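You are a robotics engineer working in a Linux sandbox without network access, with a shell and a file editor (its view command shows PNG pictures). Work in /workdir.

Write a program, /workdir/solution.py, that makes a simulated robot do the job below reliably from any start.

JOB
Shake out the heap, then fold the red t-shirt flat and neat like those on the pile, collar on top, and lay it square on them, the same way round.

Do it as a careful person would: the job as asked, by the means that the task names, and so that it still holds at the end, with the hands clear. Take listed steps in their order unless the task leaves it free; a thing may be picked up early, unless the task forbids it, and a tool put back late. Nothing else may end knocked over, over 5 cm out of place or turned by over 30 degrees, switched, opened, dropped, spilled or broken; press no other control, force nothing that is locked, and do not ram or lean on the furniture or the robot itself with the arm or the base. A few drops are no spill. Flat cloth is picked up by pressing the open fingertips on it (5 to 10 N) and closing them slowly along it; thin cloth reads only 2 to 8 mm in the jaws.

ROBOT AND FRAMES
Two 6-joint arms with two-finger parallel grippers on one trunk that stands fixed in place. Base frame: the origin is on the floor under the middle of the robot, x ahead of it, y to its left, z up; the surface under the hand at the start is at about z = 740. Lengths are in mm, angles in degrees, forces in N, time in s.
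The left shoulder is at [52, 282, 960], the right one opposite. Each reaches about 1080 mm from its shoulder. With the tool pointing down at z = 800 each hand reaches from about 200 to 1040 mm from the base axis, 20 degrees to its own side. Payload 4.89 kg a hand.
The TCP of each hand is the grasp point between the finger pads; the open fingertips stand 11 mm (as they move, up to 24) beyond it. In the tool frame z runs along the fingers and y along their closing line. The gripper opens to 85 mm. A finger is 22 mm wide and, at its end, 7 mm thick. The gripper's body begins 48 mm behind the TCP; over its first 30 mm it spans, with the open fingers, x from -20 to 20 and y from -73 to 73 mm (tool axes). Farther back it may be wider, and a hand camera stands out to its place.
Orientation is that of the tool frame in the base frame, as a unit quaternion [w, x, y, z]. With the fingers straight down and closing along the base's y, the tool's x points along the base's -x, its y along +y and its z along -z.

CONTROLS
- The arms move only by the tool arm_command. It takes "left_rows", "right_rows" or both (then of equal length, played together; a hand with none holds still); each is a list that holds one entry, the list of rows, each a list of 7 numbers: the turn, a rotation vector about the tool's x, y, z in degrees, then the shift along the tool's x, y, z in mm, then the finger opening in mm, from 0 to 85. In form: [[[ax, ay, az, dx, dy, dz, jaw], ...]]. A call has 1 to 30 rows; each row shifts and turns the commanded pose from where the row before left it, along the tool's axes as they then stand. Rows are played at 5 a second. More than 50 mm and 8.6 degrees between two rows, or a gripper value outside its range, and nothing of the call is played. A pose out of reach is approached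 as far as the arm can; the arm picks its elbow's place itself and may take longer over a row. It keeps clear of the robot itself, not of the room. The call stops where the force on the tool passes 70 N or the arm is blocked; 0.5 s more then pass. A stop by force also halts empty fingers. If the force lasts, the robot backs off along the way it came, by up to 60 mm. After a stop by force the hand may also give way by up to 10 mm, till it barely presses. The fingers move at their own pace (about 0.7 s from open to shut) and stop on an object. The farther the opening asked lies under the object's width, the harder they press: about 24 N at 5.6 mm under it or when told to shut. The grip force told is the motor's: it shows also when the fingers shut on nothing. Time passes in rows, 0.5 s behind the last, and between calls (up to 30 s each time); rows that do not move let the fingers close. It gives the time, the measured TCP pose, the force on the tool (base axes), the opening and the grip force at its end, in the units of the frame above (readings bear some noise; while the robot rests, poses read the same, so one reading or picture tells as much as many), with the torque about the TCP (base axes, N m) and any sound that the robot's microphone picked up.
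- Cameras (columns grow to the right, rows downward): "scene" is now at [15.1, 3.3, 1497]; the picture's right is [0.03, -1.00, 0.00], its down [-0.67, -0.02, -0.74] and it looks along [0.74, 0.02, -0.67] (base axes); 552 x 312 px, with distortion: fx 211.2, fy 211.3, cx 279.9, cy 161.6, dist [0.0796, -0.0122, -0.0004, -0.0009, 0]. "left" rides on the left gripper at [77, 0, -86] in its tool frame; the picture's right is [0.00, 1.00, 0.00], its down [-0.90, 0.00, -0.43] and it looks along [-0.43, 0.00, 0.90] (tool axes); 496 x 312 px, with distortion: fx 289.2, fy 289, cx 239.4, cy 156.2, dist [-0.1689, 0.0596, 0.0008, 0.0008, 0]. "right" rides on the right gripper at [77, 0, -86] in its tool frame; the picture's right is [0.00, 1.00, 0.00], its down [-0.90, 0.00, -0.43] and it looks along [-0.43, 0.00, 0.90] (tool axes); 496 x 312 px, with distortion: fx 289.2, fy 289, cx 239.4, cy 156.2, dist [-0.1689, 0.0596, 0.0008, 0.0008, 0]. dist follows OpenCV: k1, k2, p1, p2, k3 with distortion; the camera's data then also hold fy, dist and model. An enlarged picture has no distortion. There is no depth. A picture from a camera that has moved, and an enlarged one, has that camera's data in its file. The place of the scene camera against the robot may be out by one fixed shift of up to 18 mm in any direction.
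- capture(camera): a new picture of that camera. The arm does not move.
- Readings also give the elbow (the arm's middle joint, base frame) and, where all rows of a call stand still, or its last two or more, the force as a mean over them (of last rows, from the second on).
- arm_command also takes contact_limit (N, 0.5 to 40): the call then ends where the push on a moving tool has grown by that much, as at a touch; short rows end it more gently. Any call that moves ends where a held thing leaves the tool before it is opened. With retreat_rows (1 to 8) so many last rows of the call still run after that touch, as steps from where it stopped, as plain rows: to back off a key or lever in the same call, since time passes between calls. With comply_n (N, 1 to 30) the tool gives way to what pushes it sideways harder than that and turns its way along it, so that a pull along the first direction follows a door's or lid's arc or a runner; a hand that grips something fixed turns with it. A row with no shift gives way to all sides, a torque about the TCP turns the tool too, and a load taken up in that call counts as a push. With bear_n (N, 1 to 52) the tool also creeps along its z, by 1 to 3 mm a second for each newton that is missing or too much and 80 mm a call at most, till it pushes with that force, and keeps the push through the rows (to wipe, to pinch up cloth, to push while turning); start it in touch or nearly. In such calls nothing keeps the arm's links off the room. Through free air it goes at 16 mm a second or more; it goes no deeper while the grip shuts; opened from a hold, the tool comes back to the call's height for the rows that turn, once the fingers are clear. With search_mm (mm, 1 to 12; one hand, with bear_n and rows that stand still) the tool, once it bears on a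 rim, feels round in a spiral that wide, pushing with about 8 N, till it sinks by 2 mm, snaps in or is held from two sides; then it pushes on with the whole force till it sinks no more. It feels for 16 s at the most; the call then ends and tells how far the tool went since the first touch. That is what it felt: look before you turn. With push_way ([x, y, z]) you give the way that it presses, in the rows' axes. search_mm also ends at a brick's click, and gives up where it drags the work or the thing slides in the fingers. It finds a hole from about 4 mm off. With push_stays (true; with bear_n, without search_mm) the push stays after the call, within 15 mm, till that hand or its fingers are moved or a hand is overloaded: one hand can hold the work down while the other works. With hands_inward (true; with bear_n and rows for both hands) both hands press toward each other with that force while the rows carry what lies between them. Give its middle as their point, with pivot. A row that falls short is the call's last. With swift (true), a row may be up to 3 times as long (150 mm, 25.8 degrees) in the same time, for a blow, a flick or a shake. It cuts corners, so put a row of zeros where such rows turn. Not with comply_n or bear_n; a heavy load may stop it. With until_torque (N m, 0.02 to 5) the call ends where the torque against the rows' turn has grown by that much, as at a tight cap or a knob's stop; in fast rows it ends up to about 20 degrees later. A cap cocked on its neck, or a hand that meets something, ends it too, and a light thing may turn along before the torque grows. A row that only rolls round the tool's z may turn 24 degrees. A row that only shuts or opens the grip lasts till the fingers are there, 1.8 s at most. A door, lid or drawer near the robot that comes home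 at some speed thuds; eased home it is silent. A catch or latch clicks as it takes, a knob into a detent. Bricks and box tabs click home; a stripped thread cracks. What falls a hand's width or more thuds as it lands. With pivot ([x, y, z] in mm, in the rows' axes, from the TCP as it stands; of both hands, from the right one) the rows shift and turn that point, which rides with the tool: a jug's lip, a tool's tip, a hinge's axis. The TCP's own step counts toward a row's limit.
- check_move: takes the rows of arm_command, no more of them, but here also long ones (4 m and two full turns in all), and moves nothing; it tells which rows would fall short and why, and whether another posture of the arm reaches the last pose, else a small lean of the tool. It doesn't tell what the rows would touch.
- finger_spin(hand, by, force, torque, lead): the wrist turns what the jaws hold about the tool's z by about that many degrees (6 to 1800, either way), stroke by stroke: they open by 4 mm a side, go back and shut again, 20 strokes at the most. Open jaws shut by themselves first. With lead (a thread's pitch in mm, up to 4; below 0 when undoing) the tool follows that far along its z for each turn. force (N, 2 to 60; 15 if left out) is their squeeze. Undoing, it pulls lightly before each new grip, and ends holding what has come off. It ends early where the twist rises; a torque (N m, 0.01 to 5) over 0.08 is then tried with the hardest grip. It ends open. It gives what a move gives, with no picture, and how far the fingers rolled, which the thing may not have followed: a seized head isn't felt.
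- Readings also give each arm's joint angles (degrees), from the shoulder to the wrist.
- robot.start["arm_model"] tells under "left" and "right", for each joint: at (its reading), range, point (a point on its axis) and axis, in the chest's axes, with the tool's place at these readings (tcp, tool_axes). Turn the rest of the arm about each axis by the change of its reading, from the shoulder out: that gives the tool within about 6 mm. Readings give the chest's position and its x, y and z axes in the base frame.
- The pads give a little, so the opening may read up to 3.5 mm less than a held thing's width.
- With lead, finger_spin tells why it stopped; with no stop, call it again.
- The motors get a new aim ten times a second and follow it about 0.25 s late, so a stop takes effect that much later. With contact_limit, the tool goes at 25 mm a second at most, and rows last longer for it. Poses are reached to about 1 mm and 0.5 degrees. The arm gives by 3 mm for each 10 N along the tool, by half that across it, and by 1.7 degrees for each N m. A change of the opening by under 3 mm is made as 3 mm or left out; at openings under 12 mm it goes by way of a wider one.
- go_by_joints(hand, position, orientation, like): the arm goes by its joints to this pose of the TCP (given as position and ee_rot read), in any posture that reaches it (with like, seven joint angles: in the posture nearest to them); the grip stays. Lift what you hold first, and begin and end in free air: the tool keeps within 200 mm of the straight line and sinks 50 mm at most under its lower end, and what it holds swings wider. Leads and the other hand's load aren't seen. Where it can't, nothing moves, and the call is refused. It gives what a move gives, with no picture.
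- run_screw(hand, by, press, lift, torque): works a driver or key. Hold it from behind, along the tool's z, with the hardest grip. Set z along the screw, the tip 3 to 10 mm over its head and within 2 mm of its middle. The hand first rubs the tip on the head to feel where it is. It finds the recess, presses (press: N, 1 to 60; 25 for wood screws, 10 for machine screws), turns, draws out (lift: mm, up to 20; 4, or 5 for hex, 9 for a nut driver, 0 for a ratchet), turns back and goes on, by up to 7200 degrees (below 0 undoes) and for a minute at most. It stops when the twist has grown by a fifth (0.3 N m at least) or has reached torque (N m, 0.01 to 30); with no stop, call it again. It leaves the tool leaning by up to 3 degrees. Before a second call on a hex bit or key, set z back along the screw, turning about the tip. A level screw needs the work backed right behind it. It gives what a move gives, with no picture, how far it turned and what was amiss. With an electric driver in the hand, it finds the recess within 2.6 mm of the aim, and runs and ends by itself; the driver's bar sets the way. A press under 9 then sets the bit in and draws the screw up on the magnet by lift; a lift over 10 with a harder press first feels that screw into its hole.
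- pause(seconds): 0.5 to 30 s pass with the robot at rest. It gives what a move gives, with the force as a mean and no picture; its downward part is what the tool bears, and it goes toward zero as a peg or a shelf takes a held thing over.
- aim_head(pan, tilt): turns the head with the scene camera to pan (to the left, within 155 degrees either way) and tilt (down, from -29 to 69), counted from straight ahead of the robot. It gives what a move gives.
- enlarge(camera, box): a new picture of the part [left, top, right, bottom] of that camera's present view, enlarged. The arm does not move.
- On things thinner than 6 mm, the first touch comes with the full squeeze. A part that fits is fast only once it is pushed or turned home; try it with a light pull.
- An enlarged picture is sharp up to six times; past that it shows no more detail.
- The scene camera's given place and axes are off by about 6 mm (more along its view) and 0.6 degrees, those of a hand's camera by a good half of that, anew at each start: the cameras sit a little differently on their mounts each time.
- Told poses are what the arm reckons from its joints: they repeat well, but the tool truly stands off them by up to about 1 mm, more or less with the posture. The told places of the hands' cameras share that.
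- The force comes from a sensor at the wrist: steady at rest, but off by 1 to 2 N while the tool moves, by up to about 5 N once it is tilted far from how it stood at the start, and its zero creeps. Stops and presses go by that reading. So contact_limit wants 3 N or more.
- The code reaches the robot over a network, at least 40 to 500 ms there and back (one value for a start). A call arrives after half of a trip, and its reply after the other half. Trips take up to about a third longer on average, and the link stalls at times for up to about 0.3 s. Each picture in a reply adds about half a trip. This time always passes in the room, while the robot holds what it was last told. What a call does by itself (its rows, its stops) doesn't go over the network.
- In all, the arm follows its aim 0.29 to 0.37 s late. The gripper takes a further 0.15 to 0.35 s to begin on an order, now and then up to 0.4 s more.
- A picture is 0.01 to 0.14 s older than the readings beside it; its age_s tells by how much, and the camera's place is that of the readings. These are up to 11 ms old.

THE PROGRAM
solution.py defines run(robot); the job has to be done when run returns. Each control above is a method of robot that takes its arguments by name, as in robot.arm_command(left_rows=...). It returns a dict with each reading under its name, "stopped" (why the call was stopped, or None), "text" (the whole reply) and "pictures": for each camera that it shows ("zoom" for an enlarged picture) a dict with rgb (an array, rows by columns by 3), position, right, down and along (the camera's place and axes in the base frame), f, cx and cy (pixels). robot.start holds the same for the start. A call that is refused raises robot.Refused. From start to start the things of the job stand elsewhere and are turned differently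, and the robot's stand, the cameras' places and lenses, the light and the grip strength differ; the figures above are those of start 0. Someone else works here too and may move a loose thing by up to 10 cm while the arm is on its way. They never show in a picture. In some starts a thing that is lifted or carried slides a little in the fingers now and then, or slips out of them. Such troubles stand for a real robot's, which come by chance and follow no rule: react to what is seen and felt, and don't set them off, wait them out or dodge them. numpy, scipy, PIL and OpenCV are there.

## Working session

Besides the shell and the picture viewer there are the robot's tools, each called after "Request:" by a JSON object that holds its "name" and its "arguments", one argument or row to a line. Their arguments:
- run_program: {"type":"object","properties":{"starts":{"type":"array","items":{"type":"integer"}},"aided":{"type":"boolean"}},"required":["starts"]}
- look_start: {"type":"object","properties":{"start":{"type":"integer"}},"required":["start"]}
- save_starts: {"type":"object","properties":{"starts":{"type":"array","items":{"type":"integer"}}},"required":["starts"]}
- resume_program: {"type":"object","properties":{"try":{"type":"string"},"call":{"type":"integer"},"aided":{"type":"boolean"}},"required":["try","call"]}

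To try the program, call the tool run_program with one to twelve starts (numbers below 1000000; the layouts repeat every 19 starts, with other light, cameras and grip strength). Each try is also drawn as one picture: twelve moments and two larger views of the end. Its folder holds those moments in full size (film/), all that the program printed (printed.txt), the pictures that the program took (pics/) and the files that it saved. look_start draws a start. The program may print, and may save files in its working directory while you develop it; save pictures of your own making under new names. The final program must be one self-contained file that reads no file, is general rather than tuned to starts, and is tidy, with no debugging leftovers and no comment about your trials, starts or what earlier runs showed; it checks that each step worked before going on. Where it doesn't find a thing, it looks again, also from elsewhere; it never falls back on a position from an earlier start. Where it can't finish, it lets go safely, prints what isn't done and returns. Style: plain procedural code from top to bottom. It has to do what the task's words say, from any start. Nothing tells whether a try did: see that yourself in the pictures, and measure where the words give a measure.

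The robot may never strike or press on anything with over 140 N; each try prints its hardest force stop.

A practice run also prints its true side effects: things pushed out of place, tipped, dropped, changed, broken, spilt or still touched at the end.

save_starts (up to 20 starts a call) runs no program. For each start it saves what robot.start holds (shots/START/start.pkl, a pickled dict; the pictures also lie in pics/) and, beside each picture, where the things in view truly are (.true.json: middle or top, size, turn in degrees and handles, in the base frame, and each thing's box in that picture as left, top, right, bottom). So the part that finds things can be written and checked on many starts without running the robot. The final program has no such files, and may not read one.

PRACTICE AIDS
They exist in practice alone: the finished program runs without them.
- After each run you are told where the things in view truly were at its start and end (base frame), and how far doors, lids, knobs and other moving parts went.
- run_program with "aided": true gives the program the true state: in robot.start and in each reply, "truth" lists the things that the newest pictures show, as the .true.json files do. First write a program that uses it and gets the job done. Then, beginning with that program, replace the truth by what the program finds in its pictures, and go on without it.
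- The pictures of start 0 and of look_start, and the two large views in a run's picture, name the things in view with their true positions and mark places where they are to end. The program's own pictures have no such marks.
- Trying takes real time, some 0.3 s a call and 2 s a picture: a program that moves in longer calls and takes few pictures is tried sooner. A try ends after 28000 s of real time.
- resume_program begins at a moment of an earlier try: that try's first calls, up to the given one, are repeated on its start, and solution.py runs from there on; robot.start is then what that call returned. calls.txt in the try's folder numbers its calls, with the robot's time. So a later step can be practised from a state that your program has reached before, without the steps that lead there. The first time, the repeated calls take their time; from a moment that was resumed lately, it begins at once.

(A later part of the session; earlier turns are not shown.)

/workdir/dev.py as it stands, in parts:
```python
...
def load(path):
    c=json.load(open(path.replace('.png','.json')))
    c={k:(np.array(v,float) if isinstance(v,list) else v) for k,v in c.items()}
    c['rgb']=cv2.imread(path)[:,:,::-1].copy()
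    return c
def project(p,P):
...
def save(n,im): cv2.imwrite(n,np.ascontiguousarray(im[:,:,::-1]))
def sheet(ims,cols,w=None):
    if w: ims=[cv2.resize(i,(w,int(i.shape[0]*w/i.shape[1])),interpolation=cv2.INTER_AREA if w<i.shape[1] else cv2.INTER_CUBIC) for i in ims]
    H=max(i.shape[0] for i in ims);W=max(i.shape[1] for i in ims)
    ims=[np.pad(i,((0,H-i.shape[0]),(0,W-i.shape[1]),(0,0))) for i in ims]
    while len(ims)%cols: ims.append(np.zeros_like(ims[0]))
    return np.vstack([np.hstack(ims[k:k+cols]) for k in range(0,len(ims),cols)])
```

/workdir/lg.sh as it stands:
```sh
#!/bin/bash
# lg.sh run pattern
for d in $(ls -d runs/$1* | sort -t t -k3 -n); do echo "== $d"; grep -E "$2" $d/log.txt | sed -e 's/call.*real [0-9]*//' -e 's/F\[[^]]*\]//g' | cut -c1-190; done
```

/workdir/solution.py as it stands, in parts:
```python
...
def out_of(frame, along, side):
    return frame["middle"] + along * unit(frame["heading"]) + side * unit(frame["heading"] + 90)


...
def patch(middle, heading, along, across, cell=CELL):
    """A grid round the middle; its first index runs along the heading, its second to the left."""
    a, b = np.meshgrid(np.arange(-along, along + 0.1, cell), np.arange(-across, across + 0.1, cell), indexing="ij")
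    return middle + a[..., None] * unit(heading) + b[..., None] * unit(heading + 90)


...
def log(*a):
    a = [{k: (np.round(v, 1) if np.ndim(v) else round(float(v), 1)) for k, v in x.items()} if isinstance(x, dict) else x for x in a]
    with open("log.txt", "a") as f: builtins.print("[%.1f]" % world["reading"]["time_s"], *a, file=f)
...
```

```bash
cd /workdir && ./lg.sh 031 "packet|on pile|DONE|GAVE|SETB|tight|!!|limit|extra|attempt" | sed -E "s/\{'middle.*'length'/len/" | cut -c1-170; for s in 136 137 139 140 141 142 143 145 148 150; do echo -n "$s: "; awk '/ (end|pat|corner) call/{n=$2;p=1;next} p&&/ T \[/{printf "%s %d, ", n, $NF-50; p=0} /seam/{printf "(%s a%s c%s) ", $3,$7,$9}' runs/031_start$s/log.txt; echo; done; cat endv.py
```

```text
== runs/031_start135
[210.0]   packet len: 215.1, 'heading': 10.6, 'width': 176.9} sizes [ 2.9 -1.9] out 10 corners [13.  8.]
[241.8]   packet len: 235.9, 'heading': 146.0, 'width': 212.6} sizes [38.8 18.1] out 12 corners [21. 14.]
[241.8] GAVE UP the folded shirt isn't square or not of the pile's size 
== runs/031_start136
[229.3]   packet len: 212.0, 'heading': 6.1, 'width': 183.5} sizes [ 6.9 -8.9] out 10 corners [4. 8.]
[264.6]   packet len: 236.7, 'heading': 144.9, 'width': 194.9} sizes [18.2 16.2] out 5 corners [12. 12.]
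[301.4]   on pile [[-10.0, 6.0], [-8.0, 2.0], [-27.0, -3.0]] [16.  6.] lags [27. -1.] slid [0.3 4. ]
[318.7]   on pile [[17.0, -14.0], [-2.0, -5.0], [-7.0, -2.0]] [-3. 14.] lags [ 9. -5.] slid [0. 0.]
[337.2]   on pile [[-4.0, 9.0], [-15.0, 10.0], [-12.0, 7.0]] [ 1. 11.] lags [15. -5.] slid [0.1 2. ]
[355.2]   on pile [[13.0, -6.0], [-4.0, 3.0], [-12.0, 6.0]] [-7. 17.] lags [ 4. -9.] slid [0. 0.]
[373.0]   on pile [[-0.0, 11.0], [-13.0, 16.0], [-14.0, 12.0]] [-3. 14.] lags [ 11. -11.] slid [0.1 2. ]
[373.0]   packet len: 229.6, 'heading': -1.5, 'width': 176.8} sizes [0.1 9.1] out 9 corners [30. 13.]
[373.0] DONE
[373.0]   extra tug 55
[391.5]   extra corner lags [ -7. -17.] ends [-12.  24.] width 175
== runs/031_start137
[214.2]   packet len: 210.9, 'heading': 10.8, 'width': 170.7} sizes [-3.6 -6.7] out 5 corners [5. 4.]
[244.8]   packet len: 222.1, 'heading': 148.9, 'width': 183.4} sizes [8.9 5. ] out 4 corners [ 9. 12.]
[272.2]   on pile [[11.0, 6.0], [10.0, 4.0], [6.0, -3.0]] [7. 7.] lags [-3. -6.] slid [0. 0.]
[272.2]   packet len: 231.4, 'heading': -14.2, 'width': 184.8} sizes [10.3 14.3] out 3 corners [12. 10.]
[272.2] DONE
[300.0]   extra pat lags [-5. -6.] ends [7. 6.] width 186
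== runs/031_start139
[211.4]   packet len: 203.4, 'heading': 10.6, 'width': 178.5} sizes [  6.4 -12.3] out 4 corners [3. 3.]
[244.0]   packet len: 219.7, 'heading': 146.3, 'width': 186.6} sizes [14.3  4. ] out 3 corners [10. 10.]
[271.0]   on pile [[5.0, 11.0], [7.0, 12.0], [-3.0, 2.0]] [6. 2.] lags [5. 2.] slid [0. 0.]
[271.0]   packet len: 224.3, 'heading': 17.5, 'width': 185.5} sizes [13.2  8.6] out 4 corners [15. 16.]
[271.0] DONE
[298.1]   extra pat lags [ 3. -0.] ends [6. 4.] width 187
== runs/031_start140
[235.4]   packet len: 219.7, 'heading': 12.4, 'width': 172.5} sizes [1.2 4.8] out 11 corners [5. 2.]
[270.3]   packet len: 227.1, 'heading': 144.7, 'width': 196.4} sizes [25.2 12.9] out 10 corners [ 8. 13.]
[301.2]   on pile [[10.0, 8.0], [6.0, 8.0], [3.0, 4.0]] [ 8. 11.] lags [-1. -4.] slid [0. 0.]
[301.2]   packet len: 233.3, 'heading': 21.7, 'width': 183.8} sizes [12.6 19.1] out 5 corners [21. 14.]
[301.2] DONE
[301.2]   extra tug 55
[318.9]   extra corner lags [-10.  -9.] ends [-5. 21.] width 190
== runs/031_start141
[234.8]   packet len: 215.3, 'heading': 13.9, 'width': 171.0} sizes [-1.3  0.1] out 9 corners [7. 2.]
[271.4]   packet len: 221.7, 'heading': 142.7, 'width': 175.3} sizes [3.2 6.4] out 3 corners [6. 9.]
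[305.0]   on pile [[-10.0, 19.0], [-1.0, 16.0], [1.0, 5.0]] [ 4. 10.] lags [ 3. -8.] slid [0.8 1.8]
[305.0]   packet len: 229.7, 'heading': -29.7, 'width': 181.2} sizes [ 9.2 14.4] out 3 corners [12.  9.]
[305.0] DONE
[339.5]   extra pat lags [ 1. -8.] ends [ 5. 11.] width 182
== runs/031_start142
[51.6]   tight right 5 [ 145. -477.   65.   83.   16.   -9.    0.]
[212.2]   packet len: 223.9, 'heading': 10.1, 'width': 183.9} sizes [11.2  7.1] out 5 corners [ 5. 10.]
[244.2]   packet len: 221.7, 'heading': 148.3, 'width': 183.8} sizes [10.9  5.3] out 8 corners [13.  8.]
[269.9]   on pile [[7.0, 8.0], [7.0, 9.0], [7.0, 0.0]] [6. 6.] lags [ 6. -4.] slid [0. 0.]
[269.9]   packet len: 227.7, 'heading': 13.5, 'width': 184.6} sizes [11.7 11.3] out 3 corners [19. 10.]
[269.9] DONE
[269.9]   extra tug 55
[284.9]   extra corner lags [-14.  -9.] ends [-5. 17.] width 187
== runs/031_start143
[136.0]   !! right hand out of reach, approached as far as the arm can: row 5 (row 5: joint 6 at its end (1 is at the shoulder); short by 12.0 mm and 7.0 degrees)
[136.0] SETBACK the left hand didn't get to its place
[236.7]   packet len: 215.3, 'heading': 13.7, 'width': 174.0} sizes [0.2 0.2] out 7 corners [3. 4.]
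[250.2]   tight right 5 [  39. -159.  240.   55.   -2.   19.    0.]
[275.3]   packet len: 233.1, 'heading': 141.8, 'width': 191.3} sizes [17.3 16.4] out 3 corners [ 8. 21.]
[309.1]   on pile [[-7.0, 19.0], [-5.0, 17.0], [-4.0, 6.0]] [-0. 10.] lags [-3. -8.] slid [0. 0.]
[327.6]   on pile [[5.0, 14.0], [7.0, 13.0], [4.0, 2.0]] [5. 6.] lags [-3. -2.] slid [0. 0.]
[327.6]   packet len: 229.7, 'heading': -1.5, 'width': 190.5} sizes [16.5 13. ] out 3 corners [12. 19.]
[327.6] DONE
[359.4]   extra pat lags [-3. -4.] ends [5. 6.] width 190
== runs/031_start145
[208.3]   packet len: 220.2, 'heading': 12.8, 'width': 171.8} sizes [-0.7  4.1] out 6 corners [6. 2.]
[244.0]   packet len: 222.0, 'heading': 146.2, 'width': 177.5} sizes [4.9 5.8] out 5 corners [8. 8.]
[274.8]   on pile [[0.0, 5.0], [6.0, 6.0], [7.0, 2.0]] [0. 9.] lags [-4. -8.] slid [0. 0.]
[274.8]   packet len: 224.4, 'heading': -31.1, 'width': 180.0} sizes [7.5 8.2] out 2 corners [9. 6.]
[274.8] DONE
[306.8]   extra pat lags [-6. -9.] ends [1. 9.] width 181
== runs/031_start146
[234.9]   packet len: 218.4, 'heading': 9.1, 'width': 176.7} sizes [6.2 4.4] out 7 corners [ 5. 11.]
[273.6]   packet len: 238.3, 'heading': 153.4, 'width': 222.9} sizes [52.3 24.5] out 19 corners [40. 33.]
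[273.6] GAVE UP the folded shirt isn't square or not of the pile's size 
== runs/031_start148
[204.6]   packet len: 213.1, 'heading': 13.3, 'width': 174.8} sizes [ 4.1 -0.6] out 8 corners [3. 3.]
[237.7]   packet len: 222.9, 'heading': 147.7, 'width': 176.5} sizes [5.8 9.6] out 8 corners [12.  4.]
[266.9]   on pile [[-1.0, 2.0], [5.0, 3.0], [11.0, -3.0]] [7. 8.] lags [ 0. -8.] slid [0. 0.]
[266.9]   packet len: 224.0, 'heading': -16.6, 'width': 173.7} sizes [ 3.  10.8] out 6 corners [7. 8.]
[266.9] DONE
[266.9]   extra tug 55
[282.8]   extra corner lags [-21. -12.] ends [-16.  23.] width 174
== runs/031_start150
[231.7]   packet len: 216.5, 'heading': 8.2, 'width': 166.5} sizes [-4.7  1.3] out 5 corners [ 4. 15.]
[268.5]   packet len: 223.8, 'heading': 144.6, 'width': 192.6} sizes [21.2  9.5] out 8 corners [22. 14.]
[300.0]   on pile [[21.0, 8.0], [13.0, 11.0], [0.0, 2.0]] [-1. 12.] lags [-7. -7.] slid [0. 0.]
[300.0]   packet len: 222.6, 'heading': 25.1, 'width': 188.9} sizes [17.6  8.3] out 7 corners [28. 19.]
[300.0] DONE
[300.0]   extra tug 55
[318.4]   extra corner lags [-14. -14.] ends [-15.  19.] width 189
136: (0.008 a-26 c0.006) (0.027 a-2 c0.029) end 49, (0.037 a12 c0.023) end 45, (0.035 a4 c0.018) end 41, (0.033 a14 c0.022) end 43, (0.035 a4 c0.015) end 41, (0.035 a12 c0.021) corner 41, 
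137: (0.009 a38 c0.007) (0.04 a14 c0.007) end 34, (0.04 a16 c0.008) pat 31, 
139: (0.01 a16 c0.009) (0.036 a2 c0.013) end 38, (0.037 a2 c0.01) pat 33, 
140: (0.009 a30 c0.009) (0.036 a2 c0.009) end 44, (0.037 a4 c0.014) corner 41, 
141: (0.01 a26 c0.01) (0.038 a16 c0.011) end 43, (0.04 a16 c0.009) pat 32, 
142: (0.008 a-10 c0.005) (0.037 a0 c0.012) end 37, (0.038 a4 c0.013) corner 34, 
143: (0.009 a40 c0.008) (0.036 a4 c0.079) end 43, (0.033 a10 c0.02) end 35, (0.036 a8 c0.007) pat 32, 
145: (0.01 a30 c0.008) (0.034 a4 c0.02) end 38, (0.036 a6 c0.01) pat 32, 
148: (0.012 a32 c0.008) (0.037 a10 c0.005) end 38, (0.035 a22 c0.023) corner 35, 
150: (0.009 a34 c0.008) (0.036 a0 c0.012) end 39, (0.037 a4 c0.054) corner 38, 
import sys,glob,os,pickle,re
from dev import *
# endv.py run first|last|all cols [starts]: pictures on the pile, in the pile's frame, for each round
run,which,cols=sys.argv[1:4]; ims=[]; S=float(os.environ.get('S',1.0))
only=sys.argv[4].split(',') if len(sys.argv)>4 else None
def unit(a): return np.array([np.cos(np.radians(a)),np.sin(np.radians(a))])
T=140; H=120
for d in sorted(glob.glob(f'runs/{run}*'),key=lambda d:int(d.split('start')[1].split('_')[0])):
    if only and d.split('start')[1].split('_')[0] not in only: continue
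    ps=[(f,pickle.load(open(f,'rb'))) for f in sorted(glob.glob(f'{d}/k*_end.pkl'),key=lambda f:int(os.path.basename(f)[1:].split('_')[0]))]
    ls=[(float(l[1:].split(']')[0]),eval(l.split('pile')[1],dict(array=np.array,np=np))) for l in open(d+'/log.txt') if "pile {" in l]
    for k,(t0,q) in enumerate(ls):
        t1=ls[k+1][0] if k+1<len(ls) else 1e9
        mine=[x for x in ps if t0<x[1]['time']<t1]; pairs=list(zip(mine[::2],mine[1::2]))
        mid,h,L,W=q['middle'],q['heading'],q['length'],q['width']
        for (f,p),(f2,p2) in {'first':pairs[:1],'last':pairs[-1:],'all':pairs}[which]:
            a,b=np.meshgrid(np.arange(T,-T,-S),np.arange(H,-H,-S),indexing='ij')
            P=mid+a[...,None]*unit(h)+b[...,None]*unit(h+90); v=[]
            for pp in (p,p2):
                uv=np.nan_to_num(project(pp,np.concatenate([P,np.full(a.shape+(1,),66.)],-1)),nan=-10).astype(np.float32)
                v.append(cv2.remap(pp['rgb'],uv[...,0],uv[...,1],cv2.INTER_CUBIC))
            cs=[np.array(np.nonzero(np.log(x[...,0]+6.)-np.log(x[...,1]+6.)>0.52)).mean(1) for x in v]; e=np.nan_to_num((cs[0]-cs[1])/2).clip(-15,15)
            im=cv2.warpAffine(v[1],np.float32([[1,0,e[1]],[0,1,e[0]]]),v[1].shape[1::-1])
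            cv2.rectangle(im,(int((H-W/2)/S),int((T-L/2)/S)),(int((H+W/2)/S),int((T+L/2)/S)),(0,255,0),1)
            t=d.split('start')[1]+' r%d '%(k+1)+os.path.basename(f)[:-8]
            cv2.putText(im,t,(3,14),0,0.5,(0,0,0),3); cv2.putText(im,t,(3,14),0,0.5,(0,255,255),1); ims.append(im)
save(os.environ.get('O','v/a.png'),sheet(ims,int(cols)))
```

```bash
cd /workdir && cat > pk.py <<'EOF'
import sys,glob,os,pickle,re
from dev import *
import solution as S
# pk.py runs [starts]: the packet before and after the turn-over, each in its own frame
ims=[]; only=sys.argv[2].split(',') if len(sys.argv)>2 else None
for run in sys.argv[1].split(','):
  for d in sorted(glob.glob(f'runs/{run}_start*'),key=lambda d:int(d.split('start')[1])):
    st=d.split('start')[1]
    if only and st not in only: continue
    ks=sorted(glob.glob(d+'/k*.pkl'),key=lambda f:int(re.findall(r'/k(\d+)',f)[0]))
    ks=[(f,pickle.load(open(f,'rb'))) for f in ks if re.search('_(side|half|packet)',f)]
    L=open(d+'/log.txt').read().splitlines()
    for n,l in enumerate(L):
        if 'packet {' in l and 'on pile' not in L[n-1]:
            t=float(l[1:].split(']')[0]); q=eval(l.split('packet')[1].split('sizes')[0],dict(array=np.array))
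            f,p=[x for x in ks if x[1]['time']<=t+.06][-1]
            todo=[(f,p,q['middle'])]
            if '_half' in f and os.environ.get('STRIP'): f2,p2=[x for x in ks if x[1]['time']<t and '_side' in x[0]][-1]; todo=[(f2,p2,q['middle']),(f2,p2,S.out_of(q,-215,0))]+todo
            for f,p,m in todo:
                g=S.patch(m,q['heading'],135,125,1.25)[::-1,::-1]; uv=S.project(p,g,20).astype(np.float32); im=cv2.remap(p['rgb'],uv[...,0],uv[...,1],cv2.INTER_CUBIC)
                cv2.putText(im,'%s.%s w%.0f l%.0f'%(run[1:],st,q['width'],q['length']),(3,12),0,0.42,(0,0,0),1); ims.append(im)
save('v/a.png',sheet(ims,8))
EOF
STRIP=1 python pk.py 031 135,146,140,150,136,143,145,148; for r in 025 026 027 031; do echo -n "$r: "; for f in runs/${r}_start*/log.txt; do grep "packet {" $f | sed -E "s/.*'length': ([0-9.]+), 'heading': ([-0-9.]+), 'width': ([0-9.]+).*/\1 \2 \3/" | awk '$2>100||$2<-100{if(w)printf "%d ", $3-w; w=0; next} $2>0&&$2<25&&!seen{w=$3}'; done; echo; done
```

```text
025: 
026: 1 1 6 4 21 4 10 10 8 1 1 8 2 8 20 18 11 6 6 12 8 10 18 
027: 7 7 6 21 7 9 17 9 -5 5 9 3 5 -4 
031: 35 11 12 8 23 4 0 17 5 46 1 26 
```

View /workdir/v/a.png

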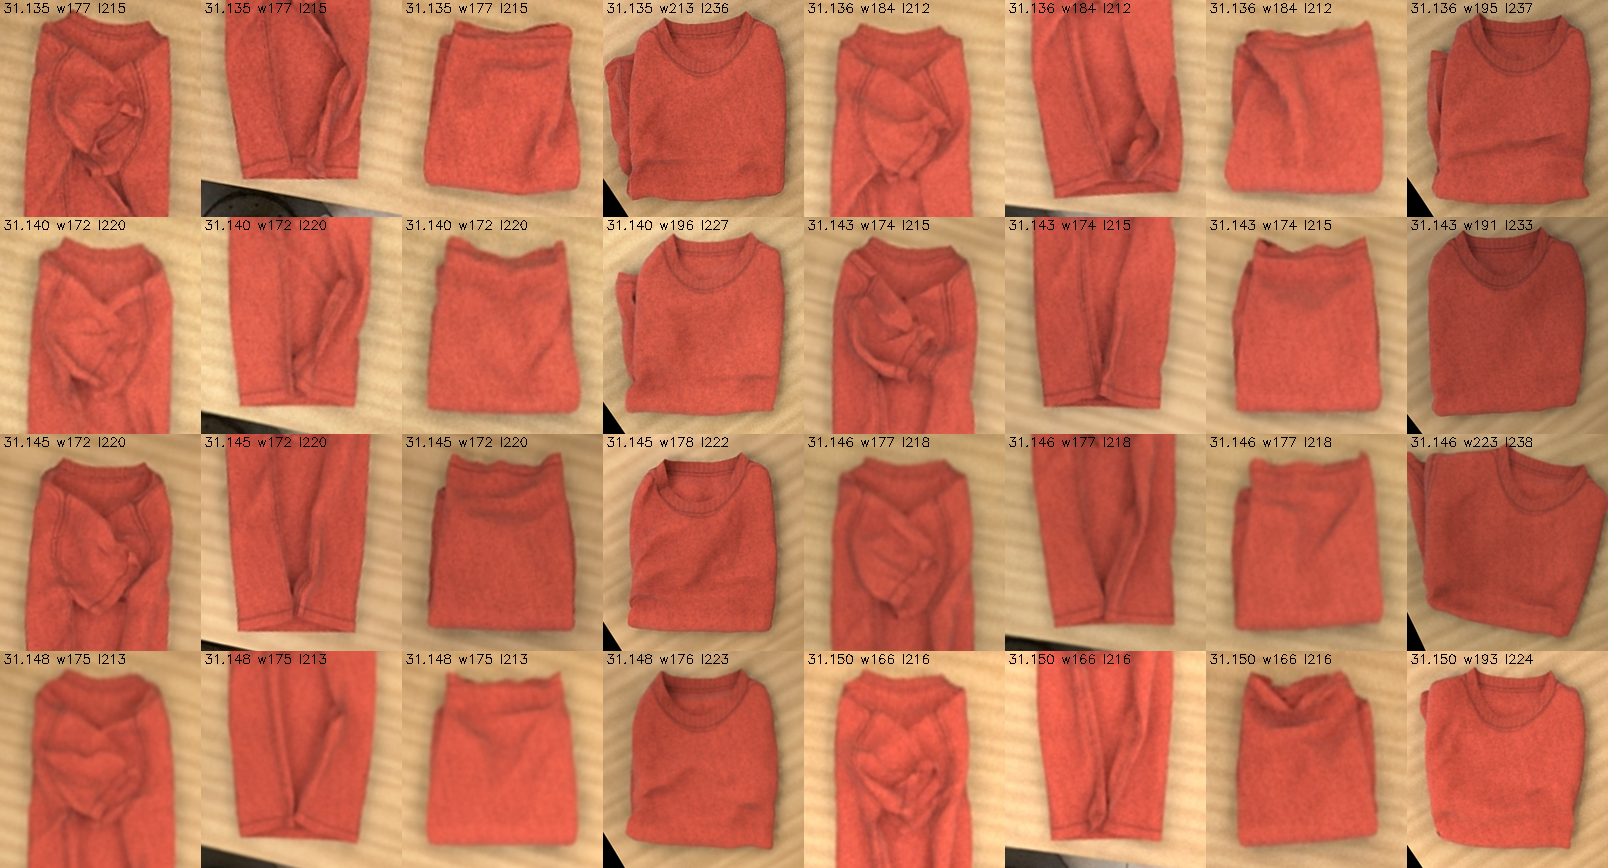

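```bash
cd /workdir && cat > sides.py <<'EOF'
import sys,glob,os,pickle,re
from dev import *
import solution as S
ims=[]
for st in sys.argv[2].split(','):
    d='runs/%s_start%s'%(sys.argv[1],st)
    ks=sorted(glob.glob(d+'/k*.pkl'),key=lambda f:int(re.findall(r'/k(\d+)',f)[0]))
    i=[n for n,f in enumerate(ks) if '_side' in f]; o=[n for n,f in enumerate(ks) if '_over' in f and n<i[0]][-1]
    row=[]
    for n in ([o]+i)[:5]:
        p=pickle.load(open(ks[n],'rb'))
        g=S.patch(np.array([270.,-232]),11,250,240,1.6)[::-1,::-1]; uv=S.project(p,g,8).astype(np.float32); im=cv2.remap(p['rgb'],uv[...,0],uv[...,1],cv2.INTER_CUBIC)
        im=np.clip((im.astype(float)-[150,50,40])*1.7+[170,70,60],0,255).astype(np.uint8)
        cv2.putText(im,st,(3,12),0,0.42,(0,0,0),1); row.append(im)
    ims+=row+[row[0]*0]*(5-len(row))
save('v/a.png',sheet(ims,5))
EOF
python sides.py 031 135,146,140,145; grep -E "fold |half|edges" runs/031_start135/log.txt runs/031_start146/log.txt | cut -c6-150
```

```text
031_start135/log.txt:[121.6]   fold hem -1 right 151 -424
031_start135/log.txt:[135.5]   fold hem 1 right 141 -405
031_start135/log.txt:[152.5]   fold sleeve -1 right 211 -164
031_start135/log.txt:[170.7]   fold sleeve 1 right 199 -136
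031_start135/log.txt:[188.9]   edges [[92.0, 97.0, 99.0, 101.0, 101.0, 98.0, 89.0, 78.0], [77.0, 82.0, 82.0, 83.0, 84.0, 82.0, 76.0, 77.0]]
031_start135/log.txt:[188.9]   half left 78 -420
031_start135/log.txt:[188.9]   half right 77 -416
031_start146/log.txt:[140.8]   fold hem -1 right 152 -423
031_start146/log.txt:[158.3]   fold hem 1 right 142 -412
031_start146/log.txt:[176.2]   fold sleeve -1 right 201 -171
031_start146/log.txt:[196.0]   fold sleeve 1 right 195 -146
031_start146/log.txt:[211.4]   edges [[85.0, 94.0, 95.0, 98.0, 97.0, 91.0, 85.0, 79.0], [82.0, 85.0, 82.0, 85.0, 84.0, 84.0, 77.0, 78.0]]
031_start146/log.txt:[211.4]   half left 79 -424
031_start146/log.txt:[211.4]   half right 78 -424
```

View /workdir/v/a.png

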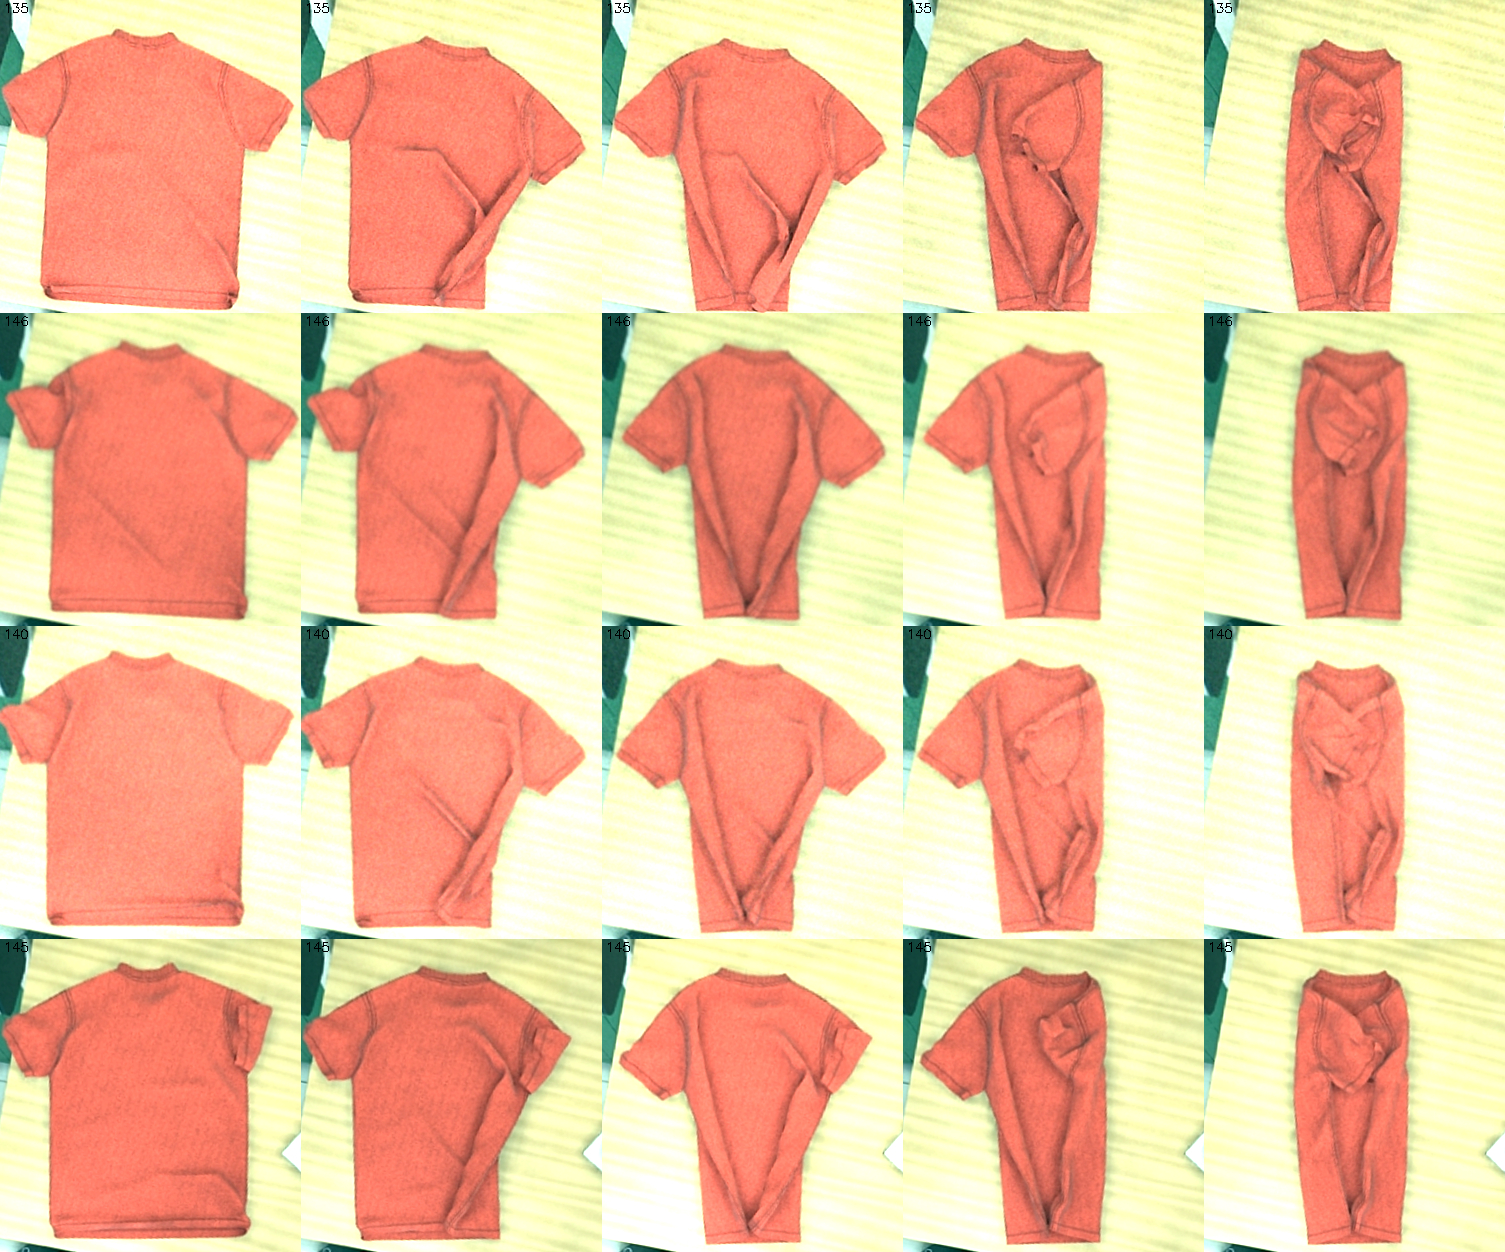

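```bash
cd /workdir; ls; wc -l src/*.py; cat src/a_motion.py
```

```text
build.py
collars.py
collars2.py
collars3.py
dev.py
dry.py
dryx.py
endv.py
ev.sh
exp.sh
fake.py
gate.py
ks.py
last.py
lg.sh
lib0.py
old
pics
pk.py
replay.py
runs
seq.py
sh.py
shots
shv.py
sides.py
solution.py
src
start0
tb.py
v
  287 src/a_motion.py
  190 src/b_vision.py
  305 src/c_unfold.py
  286 src/d_fold.py
   55 src/dbg.py
   29 src/e_exp.py
   13 src/t_look.py
 1165 total
"""Shakes out the red t-shirt, folds it and lays it on the pile.

Places are in the table's frame: its origin is the near left corner of the top, its axes are the
base's. A hand's pose is [x, y, z, yaw, lean x, lean y, jaw]: the point where the shut fingertips
meet, the turn about the vertical, the way and angle by which the fingers lean, and the opening.
"""
import cv2
import numpy as np
from scipy.spatial.transform import Rotation

HANDS = ("left", "right")
SIDE = {"left": 1.0, "right": -1.0}
UP = np.array([0.0, 0.0, 1.0])
TABLE_HEIGHT = 740.0
TIP = 24.0

# What stands round the table, as boxes: low corner, high corner, distance to keep.
ROOM = [
    ((0, -1400, -40), (596, 0, 0), 6),  # table top
    ((596, -2000, -800), (900, 10, 1500), 20),  # wall
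    ((296, -1400, 605), (596, 5, 900), 25),  # shelf
    ((314, -900, 565), (351, -85, 605), 20),  # lamp
    ((466, -70, 500), (596, -46, 605), 10),  # left bracket
    ((466, -670, 500), (596, -645, 605), 10),  # right bracket
    ((574, -235, 410), (596, -145, 495), 15),  # light switch
    ((484, 10, -800), (900, 1000, 1500), 25),  # door and its frame
    ((411, 103, 250), (486, 161, 310), 25),  # door knob
]
# The hand as balls in the tool frame (x, y, z, radius), and the radii of the arm's balls.
HAND_BALLS = np.array([
    [0, 48, -63, 25], [0, -48, -63, 25], [0, 0, -90, 40], [0, 0, -140, 42], [0, 0, -190, 42],
    [0, 0, -262, 44], [77, 0, -90, 27], [-52, 0, -115, 27]], float)
RADII = np.r_[HAND_BALLS[:, 3], [44, 44, 44, 46, 46, 44, 44, 46, 58, 58]]
ARM_GAPS = np.float32(np.r_[RADII, 62, 54, 54, 54] + np.r_[[6] * 3, [16] * 3, 6, 6, [16] * 14])
TILTS = np.array([(x, y) for x in range(-72, 73, 9) for y in range(-72, 73, 9)
                  if np.hypot(x, y) <= 72], float)

world = {}


class Setback(Exception):
    """A step didn't work; the hands let go and the program looks again."""


# ---------------------------------------------------------------- geometry

def unit(angle):
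    return np.array([np.cos(np.radians(angle)), np.sin(np.radians(angle))])


def bearing(way):
    return np.degrees(np.arctan2(way[1], way[0]))


def wrap(angle):
    return (angle + 180) % 360 - 180


def length(vectors):
    return np.linalg.norm(vectors, axis=-1)


def into(frame, points):
    """How far the points lie along the frame's heading and to the left of it."""
    return (points - frame["middle"]) @ unit(frame["heading"]), (points - frame["middle"]) @ unit(frame["heading"] + 90)


def out_of(frame, along, side):
    return frame["middle"] + along * unit(frame["heading"]) + side * unit(frame["heading"] + 90)


def orientation(poses):
    poses = np.reshape(poses, (-1, 7))
    zero = np.zeros(len(poses))
    tilt = Rotation.from_rotvec(np.c_[poses[:, 5], -poses[:, 4], zero], degrees=True)
    turn = Rotation.from_rotvec(np.c_[zero, zero, poses[:, 3]], degrees=True)
    return tilt * turn * Rotation.from_quat([0, 1, 0, 0])


def pose_of(hand):
    w, x, y, z = world["reading"][hand + "_ee_rot"]
    axes = Rotation.from_quat([x, y, z, w])
    along = axes.apply(UP)
    lean = unit(bearing(along)) * np.degrees(np.arccos(np.clip(-along[2], -1, 1)))
    upright = Rotation.from_rotvec([-lean[1], lean[0], 0], degrees=True) * axes
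    tip = world["reading"][hand + "_position"] + along * TIP - world["corner"]
    return np.r_[tip, bearing(upright.apply([-1, 0, 0])), lean, world["jaw"][hand]]


def changed(pose, at=None, by=None, yaw=None, lean=None, jaw=None):
    pose = pose.copy()
    if at is not None:
        pose[:len(at)] = at
    if by is not None:
        pose[:len(by)] += by
    if yaw is not None:
        pose[3] = yaw
    if lean is not None:
        pose[4:6] = lean
    if jaw is not None:
        pose[6] = jaw
    return pose


def shoulder(hand):
    return np.array([60.0, 420.0 * SIDE[hand], 960.0]) - world["corner"]


def arm_shape(hand, poses):
    """The middles of the balls that cover hand and arm, and by how much each pose is out of reach."""
    flat = np.reshape(poses, (-1, 7))
    axes = orientation(flat).as_matrix()
    along = axes[:, :, 2]
    tcp = flat[:, :3] - TIP * along
    wrist = tcp - 242 * along
    base = shoulder(hand)
    span = length((wrist - base)[:, :2])
    pan = np.arctan2(*(wrist - base).T[1::-1]) + SIDE[hand] * np.arcsin(133 / np.maximum(span, 134))
    ahead = np.c_[np.cos(pan), np.sin(pan), 0 * pan]
    aside = np.cross(UP, ahead)
    link = np.cross(along, aside)
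    bend = np.maximum(length(link), 1e-6)
    link /= bend[:, None]
    knuckle = wrist - 100 * link
    cuff = knuckle + SIDE[hand] * 133 * aside
    out, rise = ((cuff - base) * ahead).sum(1), (cuff - base)[:, 2]
    stretch = np.hypot(out, rise)
    lift = np.arctan2(rise, out) + np.arccos(np.clip((26961 + stretch ** 2) / (850 * stretch), -1, 1))
    elbow = base + 425 * (np.cos(lift)[:, None] * ahead + np.sin(lift)[:, None] * UP)
    roll = np.degrees(np.arccos(np.clip(-(axes[:, :, 0] * link).sum(1), -1, 1)))
    short = np.max([stretch - 795, 170 - stretch, 120 - out, 150 * (0.45 - bend), 3 * (roll - 165),
                    3 * (-SIDE[hand] * np.degrees(pan) - 66)], 0)
    arm = [wrist, knuckle, (knuckle + cuff) / 2, cuff + SIDE[hand] * 30 * aside]
    arm += [cuff + (elbow - cuff) * t for t in (0, 0.2, 0.45, 0.7, 1)]
    arm += [base + (elbow - base) * t - SIDE[hand] * offset * aside
            for t, offset in ((1, 147), (0, 158), (0.22, 138), (0.45, 138), (0.7, 138))]
    balls = np.concatenate([tcp[:, None] + np.einsum("nij,bj->nbi", axes, HAND_BALLS[:, :3]),
                            np.stack(arm, 1)], 1).astype(np.float32)
    shape = np.shape(poses)[:-1]
    return balls.reshape(shape + (-1, 3)), short.reshape(shape)


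def trouble(hand, poses, other=None):
    """By how many mm each pose is out of reach or too near to the room, its own shoulder or the other arm."""
    balls, worst = arm_shape(hand, poses)
    own = length(balls[..., 4:9, None, :] - balls[..., None, 18:21, :]).min(-1)
    worst = np.maximum(worst, (RADII[4:9] + 105 - own).max(-1))
    outer = balls[..., :len(RADII), :]
    lowest, highest = outer.reshape(-1, 3).min(0) - 90, outer.reshape(-1, 3).max(0) + 90
    for low, high, keep in world["boxes"]:
        if (lowest < high).all() and (highest > low).all():
            gaps = length(outer - np.clip(outer, np.float32(low), np.float32(high)))
            worst = np.maximum(worst, (RADII + keep - gaps).max(-1))
    if other is not None:
        others = arm_shape("right" if hand == "left" else "left", other)[0]
        squares = ((balls ** 2).sum(-1)[..., None] + (others ** 2).sum(-1)[..., None, :]
                   - 2 * balls @ np.swapaxes(others, -1, -2))
        gaps = (np.sqrt(np.maximum(squares, 0)) - ARM_GAPS).min(-1)
        worst = np.maximum(worst, (ARM_GAPS - gaps).max(-1))
    return np.maximum(worst, 0)


def lean_clear(hand, path, other, count):
    """Picks a lean at so many places of the path, keeping trouble, leans and their changes small."""
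    knots = np.unique(np.linspace(0, len(path) - 1, count).round().astype(int))
    tries = np.repeat(path[knots, None], len(TILTS), 1)
    tries[..., 4:6] += TILTS
    bad = trouble(hand, tries, other[knots, None])
    away = (length(TILTS) / 30) ** 2
    cost = away + 3 * (bad > 0) + (bad / 3) ** 2
    cost[-1] += 4 * away
    jump = 0.5 * (length(TILTS[:, None] - TILTS) / 9) ** 2
    total, links = np.where(away == 0, 0, np.inf), []
    for row, apart in zip(cost[1:], np.diff(knots)):
        sums = total + jump / apart
        links.append(sums.argmin(1))
        total = sums.min(1) + row
    picks = [total.argmin()]
    for link in links[::-1]:
        picks.insert(0, link[picks[0]])
    path = path.copy()
    for axis in (0, 1):
        path[:, 4 + axis] += np.interp(np.arange(len(path)), knots, TILTS[picks, axis])
    return path


def clear_path(hand, path, other):
    """The same way for the fingertips, with the hand leaning aside where the arm needs that."""
    if not trouble(hand, path[1:], other[1:]).any():
        return path
    smooth = lean_clear(hand, path, other, max(10, len(path) // 2))
    return smooth if trouble(hand, smooth[1:], other[1:]).max() < 6 else lean_clear(hand, path, other, len(path))


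# ---------------------------------------------------------------- motion

def ask(control, **arguments):
    try:
        return getattr(world["robot"], control)(**arguments)
    except world["robot"].Refused as refusal:
        raise Setback("the robot refused a call: %s" % refusal)


def command(**arguments):
    world["reading"] = reading = ask("arm_command", **arguments)
    note(reading)  #D
    return reading


def turns_and_shifts(path):
    axes = orientation(path)
    tcp = path[:, :3] - TIP * axes.apply(UP)
    return (axes[:-1].inv() * axes[1:]).as_rotvec(degrees=True), axes[:-1].inv().apply(np.diff(tcp, axis=0))


def rows_needed(path, step):
    turns, shifts = turns_and_shifts(path)
    return np.ceil(np.maximum(length(turns) / (step / 6), length(shifts) / step) - 1e-6).clip(1).astype(int)


def divided(path, counts):
    parts = [np.linspace(a, b, n + 1)[1:] for a, b, n in zip(path, path[1:], counts)]
    return np.concatenate([path[:1]] + parts)


def move(*legs, step=48.0, **options):
    """Moves through the legs. A leg tells for each hand what changes; it may set "rows" or "step"."""
    hands = [hand for hand in HANDS if any(hand in leg for leg in legs)]
    paths = {hand: [pose_of(hand)] for hand in HANDS}
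    counts = []
    for leg in legs:
        for hand in HANDS:
            paths[hand].append(changed(paths[hand][-1], **leg.get(hand, {})))
        counts.append(max([leg.get("rows", 1)] + [
            rows_needed(np.array(paths[hand][-2:]), leg.get("step", step))[0] for hand in hands]))
    paths = {hand: divided(np.array(paths[hand]), counts) for hand in HANDS}
    if world["boxes"]:
        pairs = [(hand, other) for hand in hands for other in HANDS if other != hand]
        for hand, other in pairs:
            paths[hand] = clear_path(hand, paths[hand], paths[other])
        for hand, other in pairs:
            bad = trouble(hand, paths[hand], paths[other])
            tight(hand, paths[hand], bad)  #D
            if bad.max() > max(15, bad[0] + 3):
                raise Setback("no clear way for the %s hand" % hand)
    if max(leg.get("step", step) for leg in legs) > 50:
        options["swift"] = True
    limit = 148 if options.get("swift") else 49
    counts = np.max([rows_needed(paths[hand], limit) for hand in hands], 0)
    rows = {}
    for hand in hands:
        path = divided(paths[hand], counts)
        rows[hand] = np.c_[(*turns_and_shifts(path), path[1:, 6].clip(0, 85))]
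    for first in range(0, counts.sum(), 30):
        reading = command(**{hand + "_rows": [rows[hand][first:first + 30].tolist()] for hand in hands}, **options)
        for hand in hands:
            world["jaw"][hand] = rows[hand][first:first + 30][-1, 6]
        if reading["stopped"]:
            if "contact_limit" in options:
                break
            raise Setback("the arm was stopped: %s" % reading["stopped"])
    if not {"contact_limit", "bear_n"} & set(options):
        for hand in hands:
            if length((pose_of(hand) - paths[hand][-1])[:3]) > 18:
                raise Setback("the %s hand didn't get to its place" % hand)


def attempt(*legs, **options):
    try:
        move(*legs, **options)
    except Setback:
        log("  attempt failed")  #D
        return False
    return True


def each(hands, **change):
    return {hand: change for hand in hands}


def right_to(at, z, **change):
    return {"right": dict(at=[*at, z], **change)}


def gap(hand):
    return world["reading"][hand + "_finger_gap"]
```

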